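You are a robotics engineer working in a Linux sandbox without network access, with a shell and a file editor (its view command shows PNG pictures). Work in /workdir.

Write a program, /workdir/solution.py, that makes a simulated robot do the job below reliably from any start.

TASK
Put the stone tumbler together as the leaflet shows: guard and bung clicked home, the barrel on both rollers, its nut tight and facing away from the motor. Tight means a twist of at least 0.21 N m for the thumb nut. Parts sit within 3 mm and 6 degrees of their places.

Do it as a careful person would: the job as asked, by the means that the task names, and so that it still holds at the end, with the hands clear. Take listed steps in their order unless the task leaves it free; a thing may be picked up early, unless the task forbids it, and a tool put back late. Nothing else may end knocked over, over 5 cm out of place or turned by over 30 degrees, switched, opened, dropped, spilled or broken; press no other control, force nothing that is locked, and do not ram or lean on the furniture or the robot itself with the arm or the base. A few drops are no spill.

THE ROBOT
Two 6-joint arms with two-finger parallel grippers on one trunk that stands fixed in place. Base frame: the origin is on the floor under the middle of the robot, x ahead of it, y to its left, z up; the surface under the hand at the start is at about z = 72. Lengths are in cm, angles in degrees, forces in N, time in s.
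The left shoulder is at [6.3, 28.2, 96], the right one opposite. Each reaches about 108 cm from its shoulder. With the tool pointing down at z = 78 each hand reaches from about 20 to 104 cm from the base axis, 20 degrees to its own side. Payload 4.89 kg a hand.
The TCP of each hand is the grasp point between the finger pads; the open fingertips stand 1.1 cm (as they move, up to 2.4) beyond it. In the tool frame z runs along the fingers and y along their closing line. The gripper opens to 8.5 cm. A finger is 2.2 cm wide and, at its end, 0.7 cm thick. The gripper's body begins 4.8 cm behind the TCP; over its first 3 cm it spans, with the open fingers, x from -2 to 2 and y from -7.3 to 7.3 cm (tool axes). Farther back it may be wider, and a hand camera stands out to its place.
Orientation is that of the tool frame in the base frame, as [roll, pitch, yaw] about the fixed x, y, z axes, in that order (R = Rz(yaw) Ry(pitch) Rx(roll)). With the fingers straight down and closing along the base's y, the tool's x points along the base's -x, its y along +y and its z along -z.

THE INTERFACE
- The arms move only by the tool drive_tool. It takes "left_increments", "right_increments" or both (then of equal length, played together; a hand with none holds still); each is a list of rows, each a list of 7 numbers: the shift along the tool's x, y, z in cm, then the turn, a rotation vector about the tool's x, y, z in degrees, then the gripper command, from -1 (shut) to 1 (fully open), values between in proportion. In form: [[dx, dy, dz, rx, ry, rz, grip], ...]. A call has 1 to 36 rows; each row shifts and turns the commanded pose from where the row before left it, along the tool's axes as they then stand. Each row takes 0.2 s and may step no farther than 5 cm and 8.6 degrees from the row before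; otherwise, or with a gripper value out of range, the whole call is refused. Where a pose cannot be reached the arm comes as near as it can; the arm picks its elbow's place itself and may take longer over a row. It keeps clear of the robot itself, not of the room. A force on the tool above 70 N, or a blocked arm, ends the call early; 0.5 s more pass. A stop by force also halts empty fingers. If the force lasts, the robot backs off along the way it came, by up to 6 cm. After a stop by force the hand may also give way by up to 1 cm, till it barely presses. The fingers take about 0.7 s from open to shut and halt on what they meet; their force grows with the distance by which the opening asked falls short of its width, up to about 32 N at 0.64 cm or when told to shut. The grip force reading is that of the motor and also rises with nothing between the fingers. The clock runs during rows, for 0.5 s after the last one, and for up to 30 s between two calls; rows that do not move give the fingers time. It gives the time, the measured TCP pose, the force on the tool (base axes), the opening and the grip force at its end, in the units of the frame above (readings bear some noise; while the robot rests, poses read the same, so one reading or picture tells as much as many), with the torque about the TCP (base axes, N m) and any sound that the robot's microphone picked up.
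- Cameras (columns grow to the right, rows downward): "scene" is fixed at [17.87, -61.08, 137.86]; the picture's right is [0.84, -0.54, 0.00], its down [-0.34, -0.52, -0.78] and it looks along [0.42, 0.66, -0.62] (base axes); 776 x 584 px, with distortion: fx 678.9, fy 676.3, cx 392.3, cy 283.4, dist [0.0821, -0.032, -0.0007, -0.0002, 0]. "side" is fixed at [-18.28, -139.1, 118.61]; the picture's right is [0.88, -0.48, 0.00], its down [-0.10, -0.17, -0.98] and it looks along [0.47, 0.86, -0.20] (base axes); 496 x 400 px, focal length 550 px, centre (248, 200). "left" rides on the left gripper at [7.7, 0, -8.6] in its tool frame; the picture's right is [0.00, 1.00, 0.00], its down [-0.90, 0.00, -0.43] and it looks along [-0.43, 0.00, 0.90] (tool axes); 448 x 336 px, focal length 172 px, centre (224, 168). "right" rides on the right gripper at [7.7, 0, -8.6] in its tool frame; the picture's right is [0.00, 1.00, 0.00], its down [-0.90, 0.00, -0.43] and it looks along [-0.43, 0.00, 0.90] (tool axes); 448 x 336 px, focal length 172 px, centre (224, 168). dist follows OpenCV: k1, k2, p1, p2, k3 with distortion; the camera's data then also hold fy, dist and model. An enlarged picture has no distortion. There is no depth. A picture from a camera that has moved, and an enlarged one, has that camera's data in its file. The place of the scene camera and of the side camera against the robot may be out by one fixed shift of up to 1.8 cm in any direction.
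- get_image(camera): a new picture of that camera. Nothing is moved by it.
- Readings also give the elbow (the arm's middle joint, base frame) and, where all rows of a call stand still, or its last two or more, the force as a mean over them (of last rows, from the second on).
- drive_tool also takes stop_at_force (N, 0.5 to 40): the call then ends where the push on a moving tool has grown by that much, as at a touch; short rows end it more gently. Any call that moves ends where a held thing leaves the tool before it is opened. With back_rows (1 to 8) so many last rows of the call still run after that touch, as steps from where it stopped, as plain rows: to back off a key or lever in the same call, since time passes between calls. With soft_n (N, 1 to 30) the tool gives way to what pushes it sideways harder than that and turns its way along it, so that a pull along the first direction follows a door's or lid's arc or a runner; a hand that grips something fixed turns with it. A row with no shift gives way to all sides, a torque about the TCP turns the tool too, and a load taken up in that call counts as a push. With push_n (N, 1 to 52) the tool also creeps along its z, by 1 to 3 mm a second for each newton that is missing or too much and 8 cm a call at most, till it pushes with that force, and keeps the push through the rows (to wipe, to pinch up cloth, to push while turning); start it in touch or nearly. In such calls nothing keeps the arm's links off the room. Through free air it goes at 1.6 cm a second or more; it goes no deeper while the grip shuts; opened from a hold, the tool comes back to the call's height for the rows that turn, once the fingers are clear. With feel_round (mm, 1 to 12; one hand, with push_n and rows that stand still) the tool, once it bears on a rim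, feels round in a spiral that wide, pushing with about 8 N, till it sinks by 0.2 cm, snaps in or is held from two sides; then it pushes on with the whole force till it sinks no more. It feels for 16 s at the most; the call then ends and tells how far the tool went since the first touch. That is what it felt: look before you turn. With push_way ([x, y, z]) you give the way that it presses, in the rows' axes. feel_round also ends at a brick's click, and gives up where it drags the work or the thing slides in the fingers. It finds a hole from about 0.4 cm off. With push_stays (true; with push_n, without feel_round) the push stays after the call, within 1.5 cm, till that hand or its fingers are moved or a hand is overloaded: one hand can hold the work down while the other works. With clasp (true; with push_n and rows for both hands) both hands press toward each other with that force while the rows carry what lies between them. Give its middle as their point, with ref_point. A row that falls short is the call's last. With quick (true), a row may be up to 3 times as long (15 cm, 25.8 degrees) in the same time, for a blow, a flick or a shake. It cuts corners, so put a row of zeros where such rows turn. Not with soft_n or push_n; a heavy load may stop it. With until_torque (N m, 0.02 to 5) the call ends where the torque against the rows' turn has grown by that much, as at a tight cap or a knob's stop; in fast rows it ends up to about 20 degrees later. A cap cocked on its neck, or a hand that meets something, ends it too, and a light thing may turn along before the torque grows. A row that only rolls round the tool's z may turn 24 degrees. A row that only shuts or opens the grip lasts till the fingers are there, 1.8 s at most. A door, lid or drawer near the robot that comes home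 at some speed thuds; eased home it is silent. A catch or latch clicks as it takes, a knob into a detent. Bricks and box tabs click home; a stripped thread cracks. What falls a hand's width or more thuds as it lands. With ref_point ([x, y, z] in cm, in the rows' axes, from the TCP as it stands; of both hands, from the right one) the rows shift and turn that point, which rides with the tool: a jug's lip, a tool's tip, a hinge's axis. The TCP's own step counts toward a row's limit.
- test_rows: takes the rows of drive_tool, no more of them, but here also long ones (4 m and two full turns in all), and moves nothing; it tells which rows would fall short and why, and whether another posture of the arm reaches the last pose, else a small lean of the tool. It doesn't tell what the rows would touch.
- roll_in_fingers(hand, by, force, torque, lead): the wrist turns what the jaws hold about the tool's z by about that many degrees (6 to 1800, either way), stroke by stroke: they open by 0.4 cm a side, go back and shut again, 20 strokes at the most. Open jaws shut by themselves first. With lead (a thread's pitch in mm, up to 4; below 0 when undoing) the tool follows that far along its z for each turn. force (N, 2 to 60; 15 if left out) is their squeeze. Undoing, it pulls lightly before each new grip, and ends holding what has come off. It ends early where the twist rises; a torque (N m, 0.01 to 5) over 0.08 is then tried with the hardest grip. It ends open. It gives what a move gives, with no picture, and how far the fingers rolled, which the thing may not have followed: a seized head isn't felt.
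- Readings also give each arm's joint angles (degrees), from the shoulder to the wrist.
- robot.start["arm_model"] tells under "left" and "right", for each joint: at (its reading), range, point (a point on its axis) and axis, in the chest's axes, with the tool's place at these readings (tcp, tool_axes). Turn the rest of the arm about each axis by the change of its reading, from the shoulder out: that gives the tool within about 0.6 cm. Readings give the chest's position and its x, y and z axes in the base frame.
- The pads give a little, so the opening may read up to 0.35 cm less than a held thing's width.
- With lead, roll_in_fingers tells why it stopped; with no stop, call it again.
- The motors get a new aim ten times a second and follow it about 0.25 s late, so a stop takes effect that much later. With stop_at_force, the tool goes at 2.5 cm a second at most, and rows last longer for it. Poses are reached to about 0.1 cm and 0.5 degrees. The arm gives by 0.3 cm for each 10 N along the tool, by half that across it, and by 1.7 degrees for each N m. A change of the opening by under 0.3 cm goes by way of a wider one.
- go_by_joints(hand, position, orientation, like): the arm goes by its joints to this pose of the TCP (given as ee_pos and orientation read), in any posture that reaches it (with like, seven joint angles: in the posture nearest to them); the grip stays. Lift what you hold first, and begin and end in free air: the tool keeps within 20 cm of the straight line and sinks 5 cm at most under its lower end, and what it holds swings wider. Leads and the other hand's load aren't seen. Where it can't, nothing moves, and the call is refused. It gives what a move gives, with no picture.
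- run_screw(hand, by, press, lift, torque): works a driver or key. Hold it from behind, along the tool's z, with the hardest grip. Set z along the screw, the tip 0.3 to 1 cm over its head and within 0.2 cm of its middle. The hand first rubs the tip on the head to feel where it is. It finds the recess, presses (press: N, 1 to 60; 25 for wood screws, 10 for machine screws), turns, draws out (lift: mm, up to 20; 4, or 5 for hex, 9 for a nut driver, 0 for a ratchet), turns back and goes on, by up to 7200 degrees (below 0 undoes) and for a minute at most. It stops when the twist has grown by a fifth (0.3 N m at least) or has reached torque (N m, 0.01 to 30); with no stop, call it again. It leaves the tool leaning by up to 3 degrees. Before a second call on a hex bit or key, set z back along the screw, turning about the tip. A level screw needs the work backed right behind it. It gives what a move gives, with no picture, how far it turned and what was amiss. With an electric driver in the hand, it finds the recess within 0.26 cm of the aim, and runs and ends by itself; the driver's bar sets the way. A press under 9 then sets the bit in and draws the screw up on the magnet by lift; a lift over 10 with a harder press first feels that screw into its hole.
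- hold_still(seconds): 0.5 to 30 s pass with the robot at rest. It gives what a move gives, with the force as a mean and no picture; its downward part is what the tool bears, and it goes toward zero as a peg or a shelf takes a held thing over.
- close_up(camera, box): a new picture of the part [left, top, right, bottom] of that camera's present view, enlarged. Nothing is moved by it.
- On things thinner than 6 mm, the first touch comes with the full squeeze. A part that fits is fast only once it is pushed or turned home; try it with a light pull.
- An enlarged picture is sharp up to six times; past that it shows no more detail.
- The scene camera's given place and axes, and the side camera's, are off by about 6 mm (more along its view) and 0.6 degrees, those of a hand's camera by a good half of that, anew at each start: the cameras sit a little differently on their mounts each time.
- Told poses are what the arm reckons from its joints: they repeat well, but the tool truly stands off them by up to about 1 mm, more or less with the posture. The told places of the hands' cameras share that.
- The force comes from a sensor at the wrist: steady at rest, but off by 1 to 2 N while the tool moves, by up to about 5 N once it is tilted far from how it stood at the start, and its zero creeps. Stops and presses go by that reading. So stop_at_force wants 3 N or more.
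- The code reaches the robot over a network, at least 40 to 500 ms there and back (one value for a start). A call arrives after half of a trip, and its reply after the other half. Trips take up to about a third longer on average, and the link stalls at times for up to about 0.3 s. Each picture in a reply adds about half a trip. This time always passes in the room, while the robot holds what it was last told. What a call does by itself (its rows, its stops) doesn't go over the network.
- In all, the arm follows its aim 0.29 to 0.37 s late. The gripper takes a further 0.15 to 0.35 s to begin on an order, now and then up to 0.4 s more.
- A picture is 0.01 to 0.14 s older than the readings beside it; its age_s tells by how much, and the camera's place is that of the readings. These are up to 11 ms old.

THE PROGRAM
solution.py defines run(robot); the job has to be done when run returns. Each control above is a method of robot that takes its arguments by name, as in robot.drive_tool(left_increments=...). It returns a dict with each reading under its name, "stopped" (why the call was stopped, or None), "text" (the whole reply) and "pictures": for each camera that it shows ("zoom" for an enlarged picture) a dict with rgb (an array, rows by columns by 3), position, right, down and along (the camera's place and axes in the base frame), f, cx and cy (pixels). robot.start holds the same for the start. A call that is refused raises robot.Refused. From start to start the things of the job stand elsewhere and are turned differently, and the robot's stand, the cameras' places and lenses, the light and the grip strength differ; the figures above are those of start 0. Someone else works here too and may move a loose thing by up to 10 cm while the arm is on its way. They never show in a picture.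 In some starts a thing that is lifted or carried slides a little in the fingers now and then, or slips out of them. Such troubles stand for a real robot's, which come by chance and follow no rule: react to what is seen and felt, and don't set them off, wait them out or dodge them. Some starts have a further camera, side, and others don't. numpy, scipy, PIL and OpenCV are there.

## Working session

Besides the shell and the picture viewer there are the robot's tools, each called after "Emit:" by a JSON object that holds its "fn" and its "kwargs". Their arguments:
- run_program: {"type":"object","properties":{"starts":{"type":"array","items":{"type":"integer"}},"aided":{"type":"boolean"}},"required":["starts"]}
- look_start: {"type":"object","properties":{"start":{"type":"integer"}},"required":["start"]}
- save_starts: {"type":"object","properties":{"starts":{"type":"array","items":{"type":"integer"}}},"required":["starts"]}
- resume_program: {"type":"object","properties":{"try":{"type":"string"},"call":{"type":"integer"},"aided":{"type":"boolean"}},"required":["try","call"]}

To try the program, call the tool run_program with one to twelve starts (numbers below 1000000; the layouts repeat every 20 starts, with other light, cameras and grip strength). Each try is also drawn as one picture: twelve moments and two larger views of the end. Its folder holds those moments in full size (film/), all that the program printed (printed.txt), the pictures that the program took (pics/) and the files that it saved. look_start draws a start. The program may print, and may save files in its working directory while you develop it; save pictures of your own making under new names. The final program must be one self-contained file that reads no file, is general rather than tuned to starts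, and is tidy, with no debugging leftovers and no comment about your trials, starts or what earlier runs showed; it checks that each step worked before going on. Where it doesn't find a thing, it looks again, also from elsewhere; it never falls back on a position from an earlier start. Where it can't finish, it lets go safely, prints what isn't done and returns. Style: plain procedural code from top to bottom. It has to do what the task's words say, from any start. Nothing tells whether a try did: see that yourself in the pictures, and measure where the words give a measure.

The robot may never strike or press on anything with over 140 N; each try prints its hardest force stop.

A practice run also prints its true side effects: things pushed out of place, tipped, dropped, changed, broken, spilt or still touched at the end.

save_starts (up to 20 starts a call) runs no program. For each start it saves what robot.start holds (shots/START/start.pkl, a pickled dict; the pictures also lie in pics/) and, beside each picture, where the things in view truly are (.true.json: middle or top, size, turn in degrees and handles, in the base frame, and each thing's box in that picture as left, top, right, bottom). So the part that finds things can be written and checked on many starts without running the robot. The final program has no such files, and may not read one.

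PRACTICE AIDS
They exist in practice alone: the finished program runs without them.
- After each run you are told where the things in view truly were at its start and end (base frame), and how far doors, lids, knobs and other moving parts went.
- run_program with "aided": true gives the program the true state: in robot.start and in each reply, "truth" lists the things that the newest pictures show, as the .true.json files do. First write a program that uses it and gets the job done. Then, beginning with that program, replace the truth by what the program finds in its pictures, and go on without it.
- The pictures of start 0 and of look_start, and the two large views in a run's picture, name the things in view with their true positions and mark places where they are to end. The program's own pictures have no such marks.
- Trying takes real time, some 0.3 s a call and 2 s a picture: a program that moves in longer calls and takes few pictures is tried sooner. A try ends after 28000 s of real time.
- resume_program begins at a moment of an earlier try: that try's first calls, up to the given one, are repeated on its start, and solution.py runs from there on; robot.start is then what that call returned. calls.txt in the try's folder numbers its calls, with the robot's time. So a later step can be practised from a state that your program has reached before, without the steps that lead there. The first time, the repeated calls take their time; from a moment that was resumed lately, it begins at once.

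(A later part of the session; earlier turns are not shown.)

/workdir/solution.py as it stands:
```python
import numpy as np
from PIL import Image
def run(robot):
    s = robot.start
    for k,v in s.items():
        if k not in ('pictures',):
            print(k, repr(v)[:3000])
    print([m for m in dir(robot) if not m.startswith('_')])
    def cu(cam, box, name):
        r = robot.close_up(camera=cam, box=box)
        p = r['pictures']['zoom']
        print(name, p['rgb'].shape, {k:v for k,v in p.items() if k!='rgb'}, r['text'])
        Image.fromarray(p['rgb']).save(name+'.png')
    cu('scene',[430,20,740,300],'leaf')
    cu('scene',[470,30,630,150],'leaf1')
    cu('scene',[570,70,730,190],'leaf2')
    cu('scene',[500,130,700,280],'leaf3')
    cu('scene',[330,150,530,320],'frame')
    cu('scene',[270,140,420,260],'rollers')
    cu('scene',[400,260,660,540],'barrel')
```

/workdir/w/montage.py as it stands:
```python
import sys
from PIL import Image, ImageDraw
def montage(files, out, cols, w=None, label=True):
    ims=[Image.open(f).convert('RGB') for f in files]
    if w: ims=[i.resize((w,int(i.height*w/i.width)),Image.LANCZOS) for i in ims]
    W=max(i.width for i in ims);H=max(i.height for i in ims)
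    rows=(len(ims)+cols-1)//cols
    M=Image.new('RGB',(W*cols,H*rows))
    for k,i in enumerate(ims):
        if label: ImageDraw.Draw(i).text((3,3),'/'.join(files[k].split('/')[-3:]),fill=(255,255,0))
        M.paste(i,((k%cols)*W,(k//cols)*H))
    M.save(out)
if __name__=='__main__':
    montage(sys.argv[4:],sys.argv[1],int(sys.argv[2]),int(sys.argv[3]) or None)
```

View /workdir/w/m1.png

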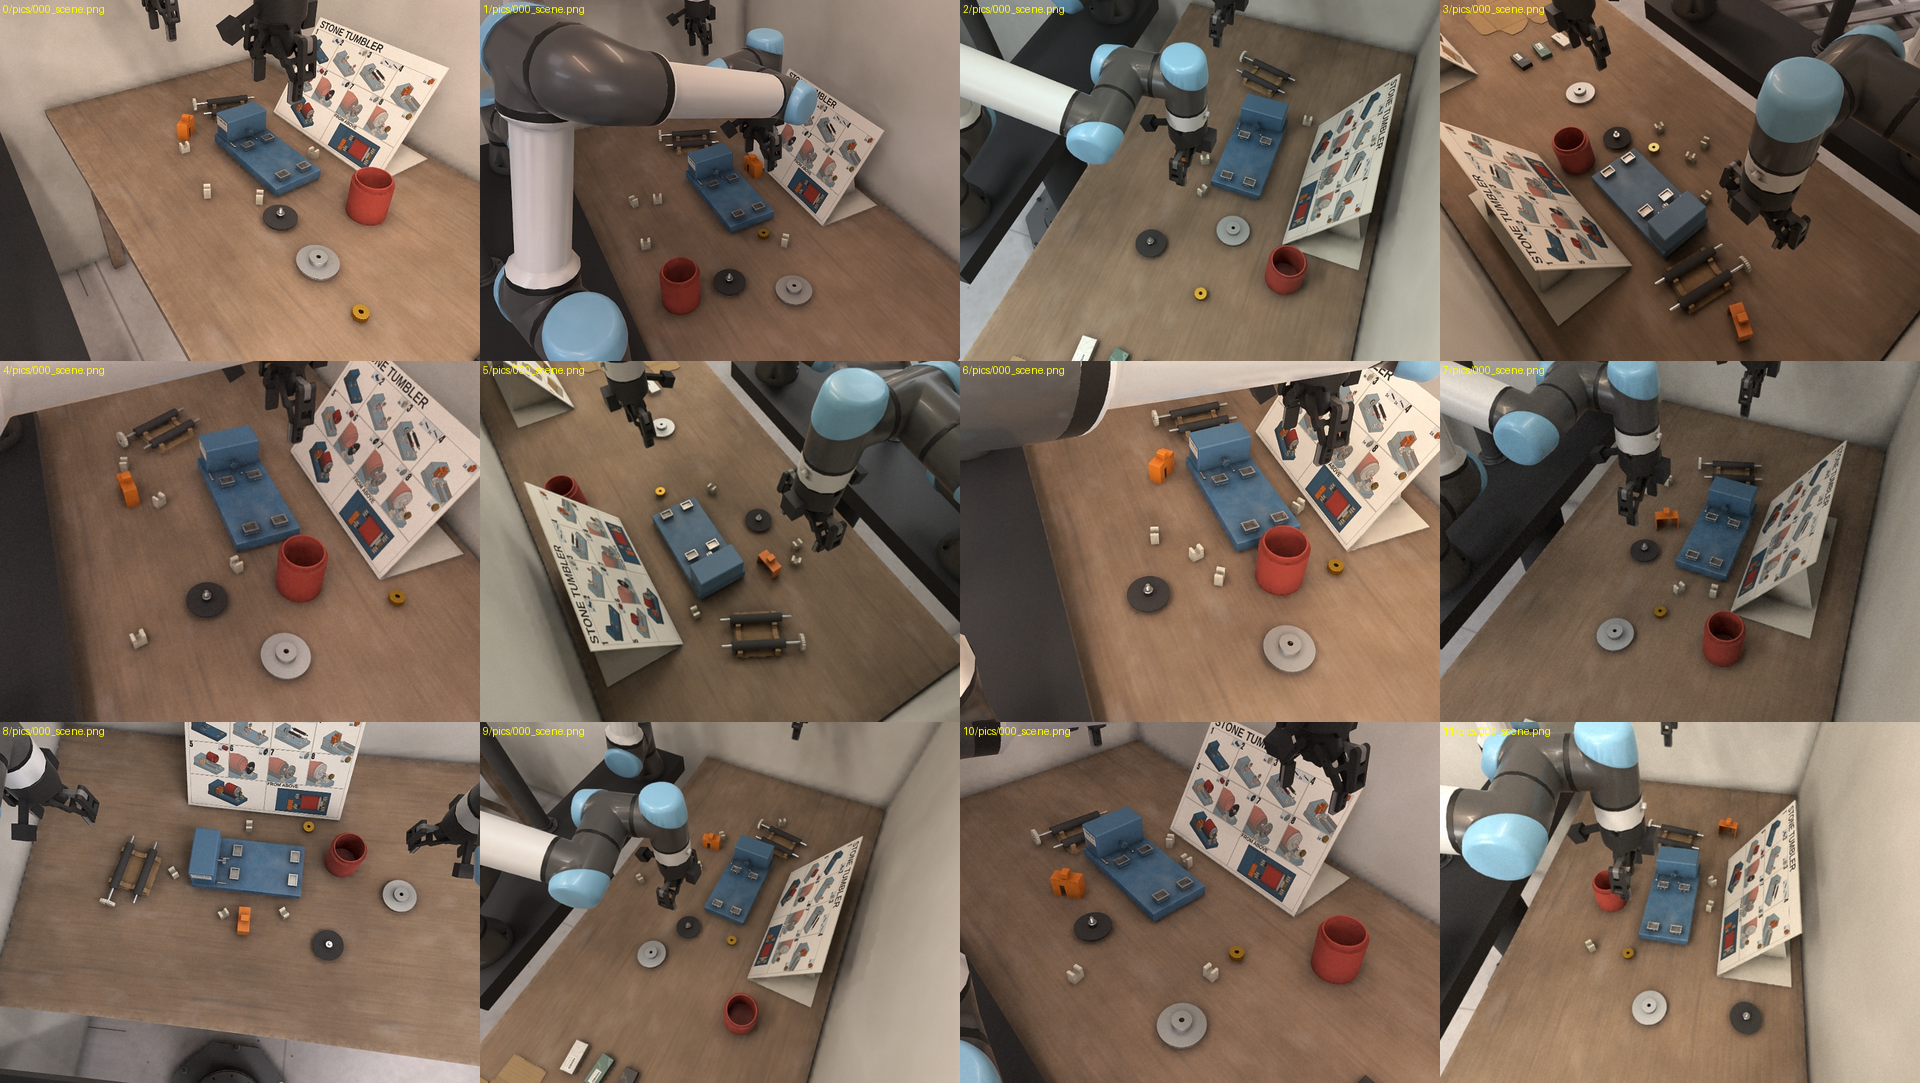

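View /workdir/w/m2.png

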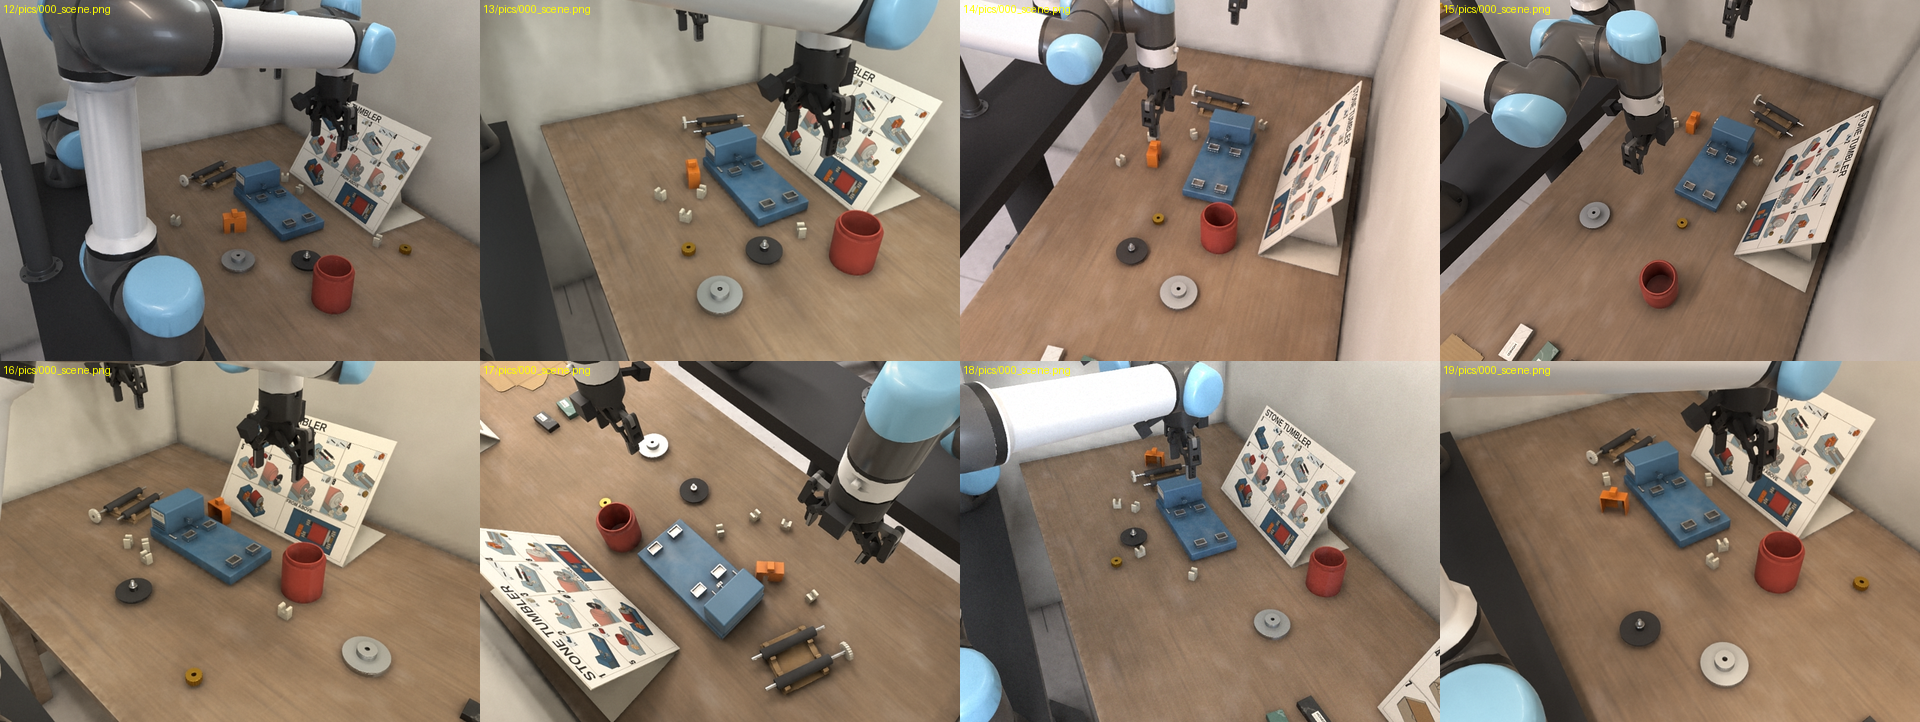

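```bash
cd /workdir && cat > w/truth.py <<'EOF'
import json,glob,pickle
def truth(i):
    th={}
    for f in glob.glob(f'/workdir/shots/{i}/pics/*.true.json'):
        for t in json.load(open(f))['things']:
            th[(t['name'],tuple(t.get('centre',t.get('top',[0,0,0]))))]=t
    return th
EOF
python3 - <<'EOF'
import sys; sys.path.insert(0,'w')
from truth import *
for i in range(20):
    s=pickle.load(open(f'shots/{i}/start.pkl','rb'))
    th=truth(i)
    print(i, 'L',s['left_ee_pos'],'R',s['right_ee_pos'],s['left_orientation'],s['right_orientation'],'scene',s['pictures']['scene']['position'], s['pictures']['left']['f'],list(s['pictures']))
    print('   ', '; '.join(f"{''.join(w[:4] for w in k[0].split())} {t['centre']} {t['yaw']:.0f}" for k,t in sorted(th.items())))
    if i==0: sz={k[0]:t['size'] for k,t in th.items()}
    for k,t in th.items():
        if sz.get(k[0])!=t['size']: print('   DIFF',k[0],t['size'])
EOF
```

```text
0 L [54.66, 29.66, 104.14] R [54.39, -13.45, 108.47] [-180.0, 0.0, -179.9] [179.9, 0.0, -180.0] scene [ 17.87 -61.08 137.86] 172.0 ['scene', 'right', 'left', 'side']
    barrlid [59.5, -23.5, 73.2] -67; bearbloc [51.6, 6.8, 73.4] -29; bearbloc [55.5, 26.2, 73.4] -95; bearbloc [60.8, -1.7, 73.4] 141; bearbloc [83.1, 5.1, 73.4] -167; gearguar [59.8, 33.3, 75.3] -47; gearroll [77.1, 41.2, 74.5] -108; plairoll [76.1, 34.7, 74.5] -108; rollcrad [77.2, 37.8, 73.2] -108; rubbbung [61.1, -9.3, 73.7] 4; thumnut [58.1, -36.2, 72.8] -14; tumbbarr [79.0, -17.7, 77.0] -21; tumbfram [71.5, 11.3, 76.7] -90
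1 L [65.53, 42.73, 103.33] R [54.76, -12.0, 98.19] [-180.0, 0.0, -180.0] [-180.0, 0.0, -180.0] scene [  3.12 -93.59 164.8 ] 172.0 ['scene', 'right', 'left', 'side']
    barrlid [53.4, -32.0, 73.2] -114; bearbloc [28.0, -2.0, 73.4] -109; bearbloc [31.1, 15.7, 73.4] -168; bearbloc [37.6, 13.7, 73.4] 71; bearbloc [60.5, -17.8, 73.4] 135; gearguar [69.4, 13.4, 75.3] -179; gearroll [59.3, 40.4, 74.5] -111; leaf [82.9, 4.0, 85.3] -90; plairoll [58.1, 34.0, 74.5] -111; rollcrad [59.3, 37.1, 73.2] -111; rubbbung [41.3, -22.8, 73.7] 87; thumnut [57.1, -12.8, 72.8] 143; tumbbarr [29.3, -21.6, 77.0] -172; tumbfram [56.5, 6.3, 76.7] -90
   DIFF leaflet [42.0, 19.3, 26.5]
2 L [53.66, 16.3, 104.69] R [60.12, -22.88, 102.32] [180.0, 0.0, -180.0] [180.0, 0.0, 180.0] scene [ 85.04 -76.93 186.2 ] 172.0 ['scene', 'right', 'left', 'side']
    barrlid [69.9, -19.3, 73.2] -114; bearbloc [44.8, 13.6, 73.4] -73; bearbloc [55.2, -1.0, 73.4] -62; bearbloc [58.3, -11.0, 73.4] -24; bearbloc [78.7, 23.3, 73.4] 95; gearguar [48.0, -0.7, 75.3] -166; gearroll [61.5, 39.4, 74.5] -104; plairoll [60.9, 32.9, 74.5] -104; rollcrad [61.7, 36.1, 73.2] -104; rubbbung [51.5, -30.1, 73.7] -114; thumnut [68.3, -38.2, 72.8] 87; tumbbarr [85.4, -26.8, 77.0] 172; tumbfram [66.5, 6.3, 76.7] -90
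3 L [60.06, 30.01, 102.65] R [57.57, -19.28, 103.85] [-179.9, -0.1, -179.9] [-180.0, 0.0, 180.0] scene [ 86.46  43.46 158.34] 172.0 ['scene', 'right', 'left', 'side']
    barrlid [53.0, -41.1, 73.2] 37; bearbloc [38.6, -2.2, 73.4] -71; bearbloc [44.5, -14.8, 73.4] -105; bearbloc [44.9, -1.2, 73.4] -153; bearbloc [50.3, 10.4, 73.4] -83; gearguar [66.1, 36.6, 75.3] 153; gearroll [65.4, 27.3, 74.5] -101; leaf [84.2, -9.3, 85.3] -91; plairoll [65.3, 20.8, 74.5] -101; rollcrad [65.9, 24.0, 73.2] -101; rubbbung [55.2, -20.1, 73.7] -146; thumnut [50.0, -10.4, 72.8] 129; tumbbarr [67.5, -21.2, 77.0] 78; tumbfram [61.5, 1.3, 76.7] -90
   DIFF leaflet [42.0, 19.3, 26.5]
4 L [69.9, 36.95, 100.65] R [55.69, -6.59, 105.77] [180.0, 0.0, -180.0] [-180.0, 0.1, -180.0] scene [ 28.85 -64.66 149.61] 172.0 ['scene', 'right', 'left', 'side']
    barrlid [49.8, -27.8, 73.2] 147; bearbloc [26.9, -16.5, 73.4] -79; bearbloc [33.2, 30.5, 73.4] 163; bearbloc [38.1, 16.1, 73.4] -61; bearbloc [48.3, -6.6, 73.4] -166; gearguar [32.3, 20.5, 75.3] 4; gearroll [42.9, 42.5, 74.5] -65; leaf [82.7, 2.6, 85.3] -89; plairoll [46.6, 37.1, 74.5] -65; rollcrad [45.2, 40.1, 73.2] -65; rubbbung [40.4, -12.3, 73.7] -178; thumnut [73.9, -23.6, 72.8] 31; tumbbarr [58.4, -14.0, 77.0] -100; tumbfram [56.5, 11.3, 76.7] -90
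   DIFF leaflet [42.0, 19.3, 26.5]
5 L [50.34, 24.58, 107.06] R [64.59, -16.32, 103.26] [-180.0, -0.1, 180.0] [-180.0, -0.1, -179.9] scene [ 81.27  45.38 164.37] 172.0 ['scene', 'right', 'left', 'side']
    barrlid [49.8, -44.9, 73.2] 83; bearbloc [37.3, 15.1, 73.4] -89; bearbloc [40.6, 19.2, 73.4] 40; bearbloc [48.2, -13.7, 73.4] -159; bearbloc [71.1, 18.1, 73.4] -4; gearguar [47.9, 16.7, 75.3] -175; gearroll [60.9, 33.5, 74.5] -117; leaf [86.6, 2.1, 85.3] -91; plairoll [59.0, 27.3, 74.5] -117; rollcrad [60.5, 30.2, 73.2] -117; rubbbung [41.8, 2.7, 73.7] 126; thumnut [62.1, -20.8, 72.8] 10; tumbbarr [86.8, -29.6, 77.0] -21; tumbfram [61.5, 1.3, 76.7] -90
   DIFF leaflet [42.0, 19.3, 26.5]
6 L [54.58, 28.52, 99.71] R [55.15, -10.09, 102.82] [-180.0, 0.0, 180.0] [180.0, 0.0, 180.0] scene [ 19.04 -57.25 144.84] 172.0 ['scene', 'right', 'left', 'side']
    barrlid [48.7, -25.5, 73.2] -143; bearbloc [35.8, 6.3, 73.4] -18; bearbloc [41.9, -1.0, 73.4] -80; bearbloc [43.8, -7.9, 73.4] 145; bearbloc [66.5, 3.3, 73.4] 114; gearguar [43.7, 24.8, 75.3] -48; gearroll [57.4, 42.8, 74.5] -92; leaf [79.6, 10.3, 85.3] -91; plairoll [58.3, 36.3, 74.5] -92; rollcrad [58.4, 39.6, 73.2] -92; rubbbung [30.5, -6.5, 73.7] 169; thumnut [65.1, -13.5, 72.8] -61; tumbbarr [54.6, -11.0, 77.0] 153; tumbfram [56.5, 11.3, 76.7] -90
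   DIFF leaflet [42.0, 19.3, 26.5]
7 L [62.4, 15.6, 106.7] R [53.16, -26.53, 105.93] [-180.0, 0.0, 180.0] [180.0, -0.1, -179.9] scene [ 84.64 -88.57 172.93] 172.0 ['scene', 'right', 'left', 'side']
    barrlid [49.6, -37.4, 73.2] 23; bearbloc [35.5, 11.1, 73.4] -172; bearbloc [39.9, 16.8, 73.4] -8; bearbloc [58.4, -19.9, 73.4] 148; bearbloc [66.7, -17.5, 73.4] -174; gearguar [46.7, -0.3, 75.3] 118; gearroll [55.3, 29.9, 74.5] -72; leaf [81.5, -0.1, 85.3] -89; plairoll [58.3, 24.2, 74.5] -72; rollcrad [57.3, 27.3, 73.2] -72; rubbbung [44.9, -11.4, 73.7] 126; thumnut [56.7, -28.0, 72.8] -65; tumbbarr [73.6, -31.3, 77.0] 75; tumbfram [61.5, 1.3, 76.7] -90
   DIFF leaflet [42.0, 19.3, 26.5]
8 L [64.64, 33.91, 108.9] R [70.15, -36.33, 99.18] [-180.0, 0.0, 180.0] [-179.8, 0.0, -180.0] scene [ 34.59  -1.36 177.21] 172.0 ['scene', 'right', 'left', 'side']
    barrlid [68.2, -38.3, 73.2] -142; bearbloc [58.1, 6.1, 73.4] -141; bearbloc [60.0, -9.2, 73.4] -50; bearbloc [67.6, 20.6, 73.4] 132; bearbloc [83.2, 2.4, 73.4] 93; gearguar [56.5, 0.7, 75.3] -88; gearroll [66.5, 34.3, 74.5] -100; marbsamp [54.0, -65.0, 72.8] -86; marbsamp [61.5, -65.0, 72.8] -95; marbsamp [69.0, -65.0, 72.8] -87; plairoll [66.5, 27.8, 74.5] -100; rollcrad [67.0, 31.0, 73.2] -100; rubbbung [53.2, -21.0, 73.7] -81; thumnut [85.0, -13.6, 72.8] 79; tumbbarr [76.4, -23.1, 77.0] 110
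   DIFF marble sample [7.0, 3.5, 1.6]
   DIFF marble sample [7.0, 3.5, 1.6]
   DIFF marble sample [7.0, 3.5, 1.6]
9 L [62.96, 48.23, 108.5] R [54.49, -13.17, 99.46] [-180.0, 0.0, 179.9] [180.0, 0.0, -180.0] scene [ 80.1  -45.74 165.65] 172.0 ['scene', 'right', 'left', 'side']
    barrlid [47.0, -23.4, 73.2] 166; bearbloc [29.1, -1.5, 73.4] -118; bearbloc [45.0, 12.0, 73.4] 38; bearbloc [46.6, 28.3, 73.4] -138; bearbloc [64.8, 44.5, 73.4] 126; gearguar [44.7, 23.1, 75.3] -77; gearroll [67.1, 37.9, 74.5] -98; leaf [85.6, 2.9, 85.3] -89; plairoll [67.3, 31.4, 74.5] -98; rollcrad [67.7, 34.6, 73.2] -98; rubbbung [52.8, -10.7, 73.7] -29; thumnut [67.3, -9.3, 72.8] 85; tumbbarr [78.4, -28.9, 77.0] -173; tumbfram [61.5, 11.3, 76.7] -90
   DIFF leaflet [42.0, 19.3, 26.5]
10 L [54.26, 14.14, 102.37] R [63.66, -36.07, 109.03] [180.0, 0.0, -179.9] [-179.8, 0.1, -179.9] scene [ 12.65 -75.27 147.74] 172.0 ['scene', 'right', 'left', 'side']
    barrlid [39.0, -36.2, 73.2] 79; bearbloc [30.2, -15.4, 73.4] -74; bearbloc [49.8, -31.0, 73.4] 7; bearbloc [66.6, -2.2, 73.4] -173; bearbloc [68.3, 6.5, 73.4] 132; gearguar [40.8, 6.6, 75.3] -141; gearroll [52.4, 26.4, 74.5] -93; leaf [82.3, -9.0, 85.3] -88; plairoll [53.1, 20.0, 74.5] -93; rollcrad [53.3, 23.2, 73.2] -93; rubbbung [39.1, -6.3, 73.7] 165; thumnut [56.9, -30.5, 72.8] 143; tumbbarr [70.0, -43.9, 77.0] 90; tumbfram [56.5, 1.3, 76.7] -90
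   DIFF leaflet [42.0, 19.3, 26.5]
11 L [56.34, 33.16, 107.39] R [58.0, -19.39, 108.34] [-180.0, 0.0, 180.0] [-180.0, 0.0, -180.0] scene [ 73.37 -62.11 162.6 ] 172.0 ['scene', 'right', 'left', 'side']
    barrlid [61.7, -32.0, 73.2] 9; bearbloc [42.1, -17.8, 73.4] -134; bearbloc [46.1, 11.8, 73.4] 152; bearbloc [72.7, 10.3, 73.4] 43; bearbloc [73.1, 0.7, 73.4] 167; gearguar [75.4, 33.6, 75.3] 82; gearroll [57.8, 30.3, 74.5] -97; leaf [86.8, 0.3, 85.3] -90; plairoll [58.1, 23.8, 74.5] -97; rollcrad [58.5, 27.1, 73.2] -97; rubbbung [85.4, -30.7, 73.7] 47; thumnut [52.8, -18.4, 72.8] 179; tumbbarr [43.4, -0.9, 77.0] -34; tumbfram [61.5, 1.3, 76.7] -90
   DIFF leaflet [42.0, 19.3, 26.5]
12 L [69.96, 34.17, 105.07] R [52.42, -19.83, 107.04] [180.0, 0.0, -180.0] [180.0, 0.0, -179.9] scene [-10.92 -99.81 152.17] 172.0 ['scene', 'right', 'left', 'side']
    barrlid [35.4, -9.9, 73.2] 102; bearbloc [27.8, 13.8, 73.4] 40; bearbloc [68.4, 11.7, 73.4] 114; bearbloc [68.8, 20.7, 73.4] -125; bearbloc [71.6, -20.4, 73.4] 116; gearguar [41.2, 3.5, 75.3] -109; gearroll [46.8, 35.2, 74.5] -72; leaf [82.9, 4.0, 85.3] -90; plairoll [49.8, 29.4, 74.5] -72; rollcrad [48.8, 32.5, 73.2] -72; rubbbung [50.7, -17.9, 73.7] -128; thumnut [75.8, -26.1, 72.8] -159; tumbbarr [47.9, -31.7, 77.0] -33; tumbfram [56.5, 6.3, 76.7] -90
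   DIFF leaflet [42.0, 19.3, 26.5]
13 L [60.93, 28.38, 106.18] R [58.62, -21.27, 102.92] [180.0, 0.0, -180.0] [-180.0, -0.1, 180.0] scene [ 19.17 -64.66 136.03] 172.0 ['scene', 'right', 'left', 'side']
    barrlid [43.1, -20.8, 73.2] 40; bearbloc [44.2, 12.3, 73.4] -152; bearbloc [46.3, 2.1, 73.4] 42; bearbloc [53.5, 8.6, 73.4] -48; bearbloc [66.8, -14.0, 73.4] -23; gearguar [54.2, 15.1, 75.3] 163; gearroll [72.6, 39.4, 74.5] -104; plairoll [72.1, 32.9, 74.5] -104; rollcrad [72.9, 36.1, 73.2] -104; rubbbung [56.7, -14.9, 73.7] 125; thumnut [42.7, -7.5, 72.8] 16; tumbbarr [71.7, -24.6, 77.0] -124; tumbfram [66.5, 6.3, 76.7] -90
14 L [63.65, 30.68, 107.15] R [59.12, -16.35, 105.57] [-179.9, 0.0, -180.0] [-180.0, 0.0, 179.9] scene [ 91.3  -90.88 171.82] 172.0 ['scene', 'right', 'left', 'side']
    barrlid [68.6, -36.7, 73.2] -85; bearbloc [38.4, -1.2, 73.4] -20; bearbloc [43.0, 11.3, 73.4] 110; bearbloc [54.9, 16.1, 73.4] -141; bearbloc [74.0, 26.7, 73.4] 69; gearguar [47.1, 3.2, 75.3] 10; gearroll [58.0, 35.2, 74.5] -96; plairoll [58.5, 28.8, 74.5] -96; rollcrad [58.8, 32.0, 73.2] -96; rubbbung [53.9, -29.2, 73.7] -42; thumnut [56.5, -18.1, 72.8] -159; tumbbarr [73.0, -19.1, 77.0] -121; tumbfram [66.5, 6.3, 76.7] -90
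15 L [54.58, 30.99, 108.69] R [54.7, -12.27, 101.46] [180.0, 0.0, 180.0] [179.9, 0.1, 180.0] scene [ 81.67 -47.8  157.42] 172.0 ['scene', 'right', 'left', 'side']
    barrlid [38.6, -20.9, 73.2] -74; bearbloc [40.3, 21.9, 73.4] 51; bearbloc [53.4, 28.7, 73.4] -3; bearbloc [71.8, 20.3, 73.4] 67; bearbloc [74.2, 2.1, 73.4] 155; gearguar [46.2, 24.0, 75.3] 7; gearroll [70.1, 43.4, 74.5] -105; leaf [87.9, 9.0, 85.3] -90; plairoll [69.5, 36.9, 74.5] -105; rollcrad [70.4, 40.1, 73.2] -105; rubbbung [32.1, 9.7, 73.7] -101; thumnut [61.7, -10.9, 72.8] 93; tumbbarr [66.0, -29.4, 77.0] -42; tumbfram [61.5, 11.3, 76.7] -90
   DIFF leaflet [42.0, 19.3, 26.5]
16 L [71.32, 34.94, 99.95] R [67.5, -18.33, 99.62] [180.0, 0.0, -180.0] [-180.0, 0.0, -180.0] scene [  5.72 -68.79 137.27] 172.0 ['scene', 'right', 'left', 'side']
    barrlid [62.5, -44.8, 73.2] -119; bearbloc [52.6, 7.7, 73.4] -179; bearbloc [53.6, 16.3, 73.4] -49; bearbloc [55.5, 11.9, 73.4] 149; bearbloc [60.8, -27.3, 73.4] -179; gearguar [77.4, 8.9, 75.3] -5; gearroll [62.9, 32.9, 74.5] -79; leaf [91.9, -6.1, 85.3] -91; plairoll [65.1, 26.9, 74.5] -79; rollcrad [64.5, 30.1, 73.2] -79; rubbbung [44.1, 0.6, 73.7] -26; thumnut [37.8, -26.0, 72.8] 164; tumbbarr [69.6, -24.8, 77.0] 5; tumbfram [66.5, 1.3, 76.7] -90
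   DIFF leaflet [42.0, 19.3, 26.5]
17 L [51.24, 22.71, 108.41] R [59.09, -22.02, 101.77] [-180.0, 0.0, -180.0] [180.0, 0.1, 179.9] scene [ 83.82  31.27 161.88] 172.0 ['scene', 'right', 'left', 'side']
    barrlid [43.1, -36.8, 73.2] 29; bearbloc [36.5, 6.8, 73.4] -158; bearbloc [40.0, -0.6, 73.4] 84; bearbloc [46.9, 23.3, 73.4] 81; bearbloc [49.4, -3.9, 73.4] -33; gearguar [49.5, 12.5, 75.3] 42; gearroll [60.3, 32.7, 74.5] -112; leaf [86.8, -10.2, 85.3] -87; plairoll [59.0, 26.4, 74.5] -112; rollcrad [60.2, 29.4, 73.2] -112; rubbbung [45.3, -17.7, 73.7] -20; thumnut [64.5, -30.8, 72.8] -25; tumbbarr [67.2, -20.5, 77.0] 99; tumbfram [61.5, 1.3, 76.7] -90
   DIFF leaflet [42.0, 19.3, 26.5]
18 L [57.31, 50.75, 101.52] R [55.15, -9.81, 108.45] [-180.0, 0.0, 180.0] [179.9, 0.1, -180.0] scene [ 20.61 -94.75 164.17] 172.0 ['scene', 'right', 'left', 'side']
    barrlid [68.3, -31.3, 73.2] -16; bearbloc [47.7, 5.7, 73.4] 103; bearbloc [48.5, 30.3, 73.4] 68; bearbloc [53.2, 26.2, 73.4] -51; bearbloc [57.6, -8.5, 73.4] 134; gearguar [67.8, 48.9, 75.3] 54; gearroll [66.8, 41.2, 74.5] -92; plairoll [67.7, 34.7, 74.5] -92; rollcrad [67.8, 38.0, 73.2] -92; rubbbung [48.3, 13.3, 73.7] -105; thumnut [40.7, 4.7, 72.8] 39; tumbbarr [87.4, -24.8, 77.0] -135; tumbfram [66.5, 11.3, 76.7] -90
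19 L [54.54, 24.17, 107.65] R [51.64, -21.81, 103.75] [-180.0, 0.0, 179.9] [180.0, 0.0, 180.0] scene [ 11.97 -69.4  144.33] 172.0 ['scene', 'right', 'left', 'side']
    barrlid [41.2, -36.8, 73.2] 112; bearbloc [45.9, 23.3, 73.4] -13; bearbloc [53.1, -15.6, 73.4] -172; bearbloc [57.8, -12.7, 73.4] 75; bearbloc [68.7, 9.3, 73.4] 158; gearguar [43.0, 12.0, 75.3] 49; gearroll [54.9, 36.2, 74.5] -69; leaf [82.1, 1.8, 85.3] -87; plairoll [58.2, 30.6, 74.5] -69; rollcrad [57.0, 33.7, 73.2] -69; rubbbung [31.9, -22.4, 73.7] 80; thumnut [75.9, -36.3, 72.8] -119; tumbbarr [62.7, -25.4, 77.0] -165; tumbfram [56.5, 6.3, 76.7] -90
   DIFF leaflet [42.0, 19.3, 26.5]
```

```bash
cd /workdir && cat > w/lib0.py <<'EOF'
import numpy as np, cv2
from PIL import Image
from scipy.spatial.transform import Rotation as Rot
S={}
def init(robot):
    S['robot']=robot; S['r']=robot.start
    S['grip']={'left':1.0,'right':1.0}
def pose(h):
    r=S['r']
    return np.array(r[h+'_ee_pos'],float), Rot.from_euler('xyz',r[h+'_orientation'],degrees=True).as_matrix()
def Rz(a): return Rot.from_euler('z',a,degrees=True).as_matrix()
def Ry(a): return Rot.from_euler('y',a,degrees=True).as_matrix()
def Rx(a): return Rot.from_euler('x',a,degrees=True).as_matrix()
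DOWN=np.diag([-1.,1,-1])
def down(yaw=0): return Rz(yaw)@DOWN
def rows_to(p0,R0,p1,R1,grip,step=4.5,astep=8.0):
    rv=Rot.from_matrix(R0.T@R1).as_rotvec()
    n=int(max(1,np.ceil(np.linalg.norm(p1-p0)/step),np.ceil(np.degrees(np.linalg.norm(rv))/astep)))
    rows=[];R=R0
    for i in range(n):
        rows.append([*map(float,R.T@(p1-p0)/n),*map(float,np.degrees(rv)/n),float(grip)])
        R=R@Rot.from_rotvec(rv/n).as_matrix()
    return rows
def drive(h,rows,**kw):
    for i in range(0,len(rows),36):
        r=S['robot'].drive_tool(**{h+'_increments':rows[i:i+36]},**kw)
        S['r']=r
        if r['stopped']: break
    return r
def move(h,p,R=None,grip=None,step=4.5,astep=8.0,**kw):
    p0,R0=pose(h)
    if R is None: R=R0
    if grip is not None: S['grip'][h]=grip
    r=drive(h,rows_to(p0,R0,np.array(p,float),R,S['grip'][h],step,astep),**kw)
    return r
def grip(h,g):
    S['grip'][h]=g
    return drive(h,[[0,0,0,0,0,0,g]])
def show(h,tag=''):
    r=S['r']
    print(tag,h,'t',r['clock'],'p',r[h+'_ee_pos'],'o',r[h+'_orientation'],'F',r[h+'_contact_force'],'M',r[h+'_moment'],'w',r[h+'_grip_width'],r[h+'_finger_force'],'stop',r['stopped'], 'sound',r.get('sound'))
def cu(cam,box,name=None):
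    r=S['robot'].close_up(camera=cam,box=[int(b) for b in box])
    p=r['pictures']['zoom']
    if name: Image.fromarray(p['rgb']).save(name+'.png')
    return p
def img(cam,name=None):
    r=S['robot'].get_image(camera=cam)
    p=r['pictures'][cam]
    if name: Image.fromarray(p['rgb']).save(name+'.png')
    return p
def proj(c,P):
    d=np.asarray(P,float)-c['position']
    z=d@c['along']
    return np.stack([c['cx']+c['f']*(d@c['right'])/z,c['cy']+c['f']*(d@c['down'])/z],-1)
def cu_at(cam,c,P,half,name=None):
    u,v=proj(c,P)
    return cu(cam,[u-half,v-half*.75,u+half,v+half*.75],name)
EOF
cat > w/e1.py <<'EOF'
def run(robot):
    init(robot)
    h='right'
    r=move(h,[62,0,104],Ry(-30)@down())
    print(r['text']); print(r.keys())
    c=img(h,'lf')
    for i,(u,v) in enumerate([(120,90),(190,90),(260,90),(330,90),(120,140),(190,140),(260,140),(330,140),(150,190),(290,190)]):
        cu(h,[u-45,v-34,u+45,v+34],f'lf{i}')
EOF
cat w/lib0.py w/e1.py > solution.py
```

```text
(no output)
```

Emit:
{"fn": "run_program", "kwargs": {"starts": [1], "aided": true}}

```text
start 1: the program ran to its end; ended at 4 s after 12 calls; force stops 0; side effects: none; picture: runs/003_start1/film.png
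truly, at the start (base frame, cm): bearing block middle [37.6, 13.7, 73.4], turned 71.0 degrees; bearing block middle [60.5, -17.8, 73.4], turned 135.0 degrees; bearing block middle [31.1, 15.7, 73.4], turned -168.0 degrees; bearing block middle [28.0, -2.0, 73.4], turned -109.0 degrees; geared roller middle [59.3, 40.4, 74.5], turned -111.0 degrees; plain roller middle [58.1, 34.0, 74.5], turned -111.0 degrees; tumbler barrel middle [29.3, -21.6, 77.0], turned -172.0 degrees; barrel lid middle [53.4, -32.0, 73.2], turned -114.0 degrees; gear guard middle [69.4, 13.4, 75.3], turned -179.0 degrees; rubber bung middle [41.3, -22.8, 73.7], turned 87.0 degrees; thumb nut middle [57.1, -12.8, 72.8], turned 143.0 degrees; tumbler frame middle [56.5, 6.3, 76.7], turned -90.0 degrees; roller cradle middle [59.3, 37.1, 73.2], turned -111.0 degrees; leaflet middle [82.9, 4.0, 85.3], turned -90.0 degrees
truly, at the end (base frame, cm): bearing block middle [37.6, 13.7, 73.4], turned 71.0 degrees; bearing block middle [60.5, -17.8, 73.4], turned 135.0 degrees; bearing block middle [31.1, 15.7, 73.4], turned -168.0 degrees; bearing block middle [28.0, -2.0, 73.4], turned -109.0 degrees; geared roller middle [59.3, 40.4, 74.5], turned -111.0 degrees; plain roller middle [58.1, 34.0, 74.5], turned -111.0 degrees; tumbler barrel middle [29.3, -21.6, 77.0], turned -172.0 degrees; barrel lid middle [53.4, -32.0, 73.2], turned -114.0 degrees; gear guard middle [69.4, 13.4, 75.3], turned -179.0 degrees; rubber bung middle [41.3, -22.8, 73.7], turned 87.0 degrees; thumb nut middle [57.1, -12.8, 72.8], turned 143.0 degrees; tumbler frame middle [56.5, 6.3, 76.7], turned -90.0 degrees; leaflet middle [82.9, 4.0, 85.3], turned -90.0 degrees; roller cradle middle [59.3, 37.1, 73.2], turned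 -111.0 degrees
clock: 1.6
left_ee_pos: [65.53, 42.72, 103.34]
left_orientation: [179.9, 0.0, -180.0]
left_contact_force: [0.5, -0.7, 0.3]
left_moment: [0.06, 0.08, -0.02]
left_grip_width: 8.53
left_finger_force: 0.2
left_joint angles: [-13.7, 13.7, 0.0, 90.8, 104.5, 90.1, -13.7]
left_elbow: [15.92, 43.7, 137.31]
right_ee_pos: [61.97, 0.06, 103.95]
right_orientation: [-179.9, 29.8, 179.8]
right_contact_force: [0.5, 0.8, 2.0]
right_moment: [-0.11, 0.24, -0.08]
right_grip_width: 8.53
right_finger_force: 0.1
right_joint angles: [31.1, 19.7, 0.0, 93.5, 139.3, 105.0, 27.8]
right_elbow: [17.89, -33.98, 135.99]
right joints allow a turn about the tool's z of: [140.0, -200.0]
chest position: [0.01, 0.01, 96.01]
chest axes: [[1.0, 0.0, 0.0], [0.0, 1.0, 0.0], [0.0, 0.0, 1.0]]
dict_keys(['stopped', 'text', 'clock', 'left_ee_pos', 'left_orientation', 'left_contact_force', 'left_moment', 'left_grip_width', 'left_finger_force', 'left_joint angles', 'left_elbow', 'right_ee_pos', 'right_orientation', 'right_contact_force', 'right_moment', 'right_grip_width', 'right_finger_force', 'right_joint angles', 'right_elbow', "right joints allow a turn about the tool's z of", 'chest position', 'chest axes', 'truth', 'pictures'])
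```

```bash
cd /workdir && d=runs/003_start1 && python3 w/montage.py w/m1.png 4 448 $d/lf.png $d/lf?.png; cat $d/calls.txt
```

```text
1 1.6 s drive_tool
2 1.6 s get_image
3 1.8 s close_up
4 2.0 s close_up
5 2.2 s close_up
6 2.4 s close_up
7 2.6 s close_up
8 2.8 s close_up
9 3.0 s close_up
10 3.1 s close_up
11 3.3 s close_up
12 3.5 s close_up
```

View /workdir/w/m1.png

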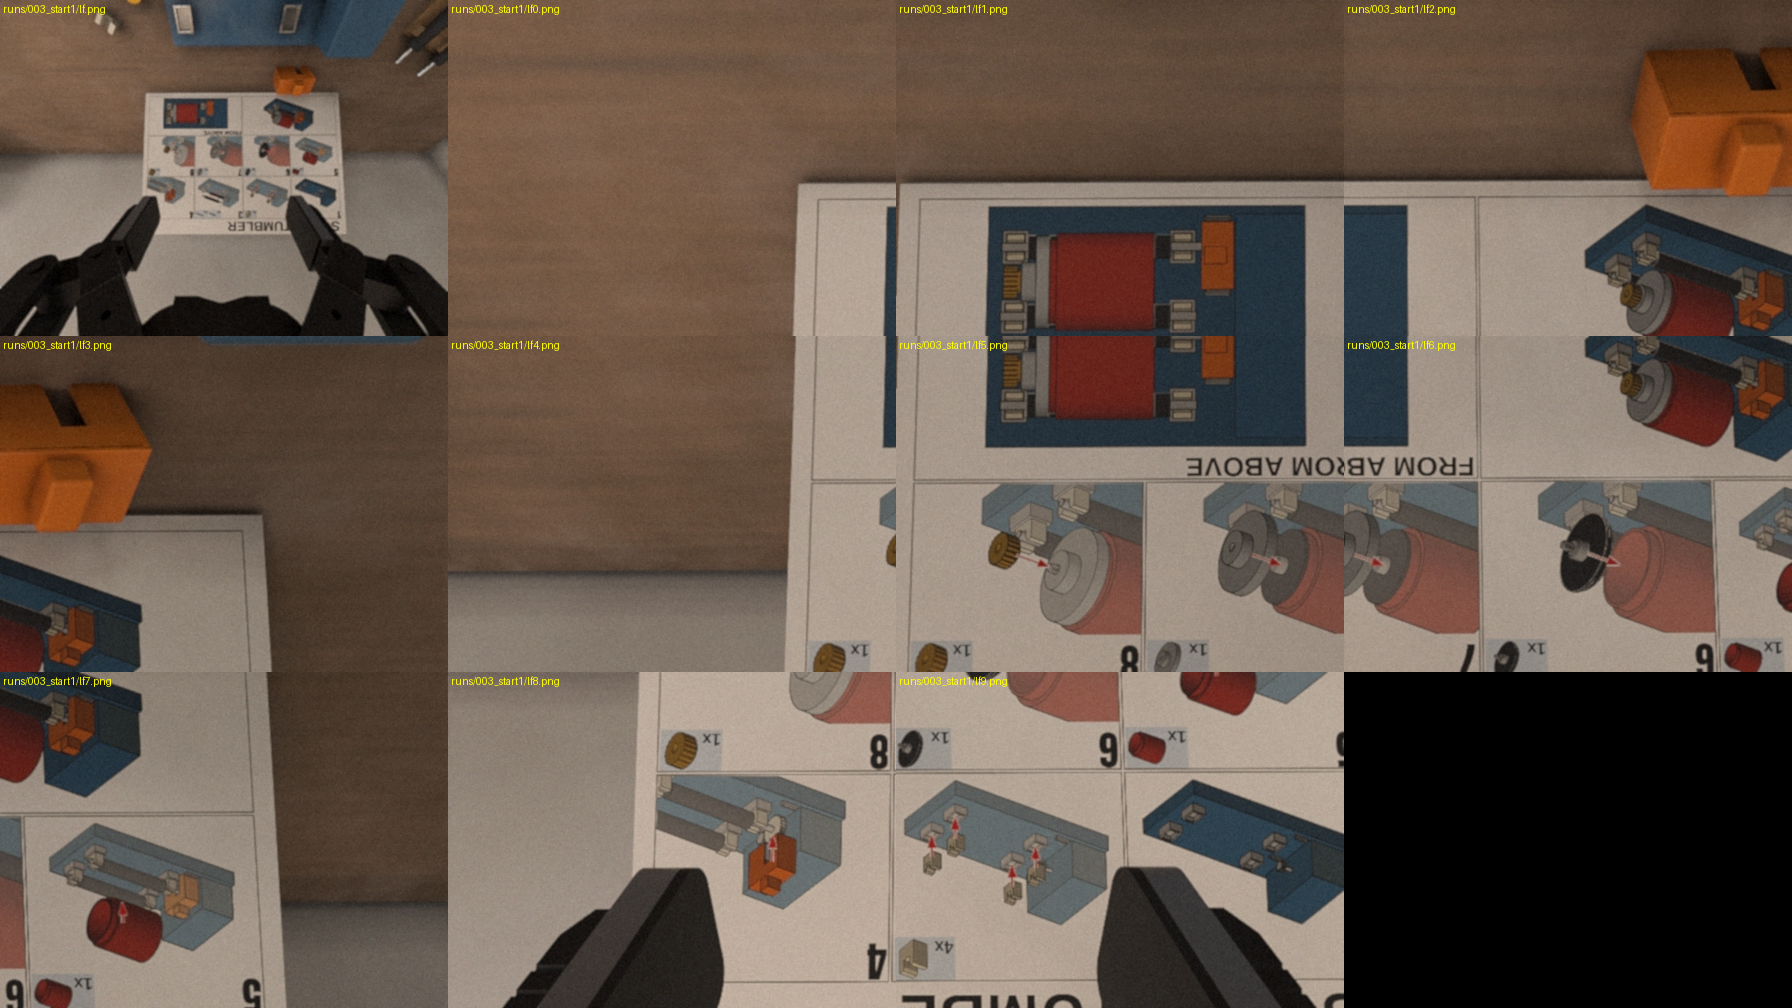

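```bash
cd /workdir && cat >> w/lib0.py <<'EOF'
CAM=np.array([7.7,0,-8.6])
def view(h,P,dist,az,el,half,name,yaw=None):
    """camera at dist from P, seen from azimuth az (0 = from the robot's side), el = angle from the vertical"""
    d=Rz(az)@np.array([-np.sin(np.radians(el)),0,np.cos(np.radians(el))])
    C=np.array(P)+dist*d
    R=Rz(az)@Ry(-max(0,el-35))@DOWN
    p=C-R@CAM
    p0,R0=pose(h)
    if np.linalg.norm(p0[:2]-p[:2])>3:
        move(h,[p0[0],p0[1],max(p0[2],90)])
        move(h,[p[0],p[1],max(p[2],90)],R)
    move(h,p,R)
    drive(h,[[0,0,0,0,0,0,S['grip'][h]]]*2)
    p,R=pose(h)
    c=dict(position=p+R@CAM,right=R@[0,1,0],down=R@[-.9026,0,-.4305],along=R@[-.4305,0,.9026],f=172,cx=224,cy=168)
    return cu_at(h,c,P,half,name)
def T(name,r=None):
    return [t for t in (r or S['robot'].start)['truth'] if t['name']==name]
EOF
cat > w/e1.py <<'EOF'
def run(robot):
    init(robot)
    h='left'
    move('right',[50,-35,105])
    b=T('bearing block')[0]
    for az,el in ((b['yaw'],0),(b['yaw'],60),(b['yaw']+90,60)):
        view(h,b['centre'],16,az,el,38,f'block_{az:.0f}_{el}')
    g=T('gear guard')[0]
    for az,el in ((g['yaw'],0),(g['yaw'],60),(g['yaw']+90,60)):
        view(h,g['centre'],20,az,el,48,f'guard_{az:.0f}_{el}')
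    for i,P in enumerate(([69,14,75],[74,14,75],[69,-0.5,75],[69,18,76])):
        view(h,P,20,0,0,45,f'fr{i}_top')
        view(h,P,22,0,45,45,f'fr{i}_45')
    view(h,[69.5,17,76],24,70,45,45,'fr_side')
    view(h,[71.5,11.3,75],28,0,0,130,'fr_all')
    view(h,[77,38,74],25,0,0,100,'rol_top')
    view(h,[77,38,74],25,0,45,90,'rol_45')
EOF
cat w/lib0.py w/e1.py > solution.py
```

```text
(no output)
```

Emit:
{"fn": "run_program", "kwargs": {"starts": [0], "aided": true}}

```text
start 0: the program crashed; ended at 100 s after 81 calls; force stops 0; side effects: none; picture: runs/004_start0/film.png
truly, at the start (base frame, cm): bearing block middle [51.6, 6.8, 73.4], turned -29.0 degrees; bearing block middle [83.1, 5.1, 73.4], turned -167.0 degrees; bearing block middle [55.5, 26.2, 73.4], turned -95.0 degrees; bearing block middle [60.8, -1.7, 73.4], turned 141.0 degrees; geared roller middle [77.1, 41.2, 74.5], turned -108.0 degrees; plain roller middle [76.1, 34.7, 74.5], turned -108.0 degrees; tumbler barrel middle [79.0, -17.7, 77.0], turned -21.0 degrees; barrel lid middle [59.5, -23.5, 73.2], turned -67.0 degrees; gear guard middle [59.8, 33.3, 75.3], turned -47.0 degrees; rubber bung middle [61.1, -9.3, 73.7], turned 4.0 degrees; thumb nut middle [58.1, -36.2, 72.8], turned -14.0 degrees; tumbler frame middle [71.5, 11.3, 76.7], turned -90.0 degrees; roller cradle middle [77.2, 37.8, 73.2], turned -108.0 degrees
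truly, at the end (base frame, cm): bearing block middle [51.6, 6.8, 73.4], turned -29.0 degrees; bearing block middle [83.1, 5.1, 73.4], turned -167.0 degrees; bearing block middle [55.5, 26.2, 73.4], turned -95.0 degrees; bearing block middle [60.8, -1.7, 73.4], turned 141.0 degrees; geared roller middle [77.1, 41.2, 74.5], turned -108.0 degrees; plain roller middle [76.1, 34.7, 74.5], turned -108.0 degrees; tumbler barrel middle [79.0, -17.7, 77.0], turned -21.0 degrees; barrel lid middle [59.5, -23.5, 73.2], turned -67.0 degrees; gear guard middle [59.8, 33.3, 75.3], turned -47.0 degrees; rubber bung middle [61.1, -9.3, 73.7], turned 4.0 degrees; thumb nut middle [58.1, -36.2, 72.8], turned -14.0 degrees; tumbler frame middle [71.5, 11.3, 76.7], turned -90.0 degrees; leaflet middle [97.9, 9.0, 85.3], turned -90.0 degrees; roller cradle middle [77.2, 37.8, 73.2], turned -108.0 degrees; marble sample middle [54.0, -55.0, 72.8], turned -86.0 degrees; marble sample middle [61.5, -55.0, 72.8], turned -95.0 degrees
truly, parts that move: sample mailer left inner wall turns from 90 (shut) to 0 (open) degrees: 0 at the start, 0 to 0 on the way, 0 at the end
Traceback (most recent call last):
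  File "solution.py", line 91, in run
    view(h,[71.5,11.3,75],28,0,0,130,'fr_all')
    ~~~~^^^^^^^^^^^^^^^^^^^^^^^^^^^^^^^^^^^^^^
  File "solution.py", line 74, in view
    return cu_at(h,c,P,half,name)
  File "solution.py", line 58, in cu_at
    return cu(cam,[u-half,v-half*.75,u+half,v+half*.75],name)
  File "solution.py", line 43, in cu
    r=S['robot'].close_up(camera=cam,box=[int(b) for b in box])
Refused: -12 is not a number from 0 to 336
```

```bash
cd /workdir && d=runs/004_start0 && python3 w/montage.py w/m1.png 3 600 $d/block*.png $d/guard*.png;  python3 w/montage.py w/m2.png 3 600 $d/fr*.png; cat $d/pics/0*zoom.json | head -c 600; head -20 $d/calls.txt
```

```text
{"position": [51.71, 6.78, 89.39], "right": [0.4833, 0.8754, -0.0021], "down": [0.7907, -0.4354, 0.4304], "along": [0.3759, -0.2096, -0.9027], "f": 1013.8, "cx": 229.9, "cy": 654.3, "age_s": 0.045}{"position": [39.49, 13.47, 81.43], "right": [0.4849, 0.8746, -0.0018], "down": [0.5576, -0.3077, 0.771], "along": [0.6738, -0.3748, -0.6369], "f": 1013.8, "cx": 224.0, "cy": 0.0, "age_s": 0.041}{"position": [44.88, -5.41, 81.46], "right": [-0.8733, 0.4872, 0.002], "down": [0.3114, 0.555, 0.7713], "along": [0.3746, 0.6743, -0.6365], "f": 1013.8, "cx": 224.0, "cy": 0.0, "age_s": 0.033}{"position": [591 1.8 s drive_tool
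2 2.8 s drive_tool
3 5.0 s drive_tool
4 6.4 s drive_tool
5 7.7 s drive_tool
6 7.8 s close_up
7 9.4 s drive_tool
8 11.0 s drive_tool
9 12.4 s drive_tool
10 13.6 s drive_tool
11 13.8 s close_up
12 15.4 s drive_tool
13 18.6 s drive_tool
14 20.1 s drive_tool
15 21.4 s drive_tool
16 21.5 s close_up
17 23.1 s drive_tool
18 26.7 s drive_tool
19 27.7 s drive_tool
20 28.9 s drive_tool
```

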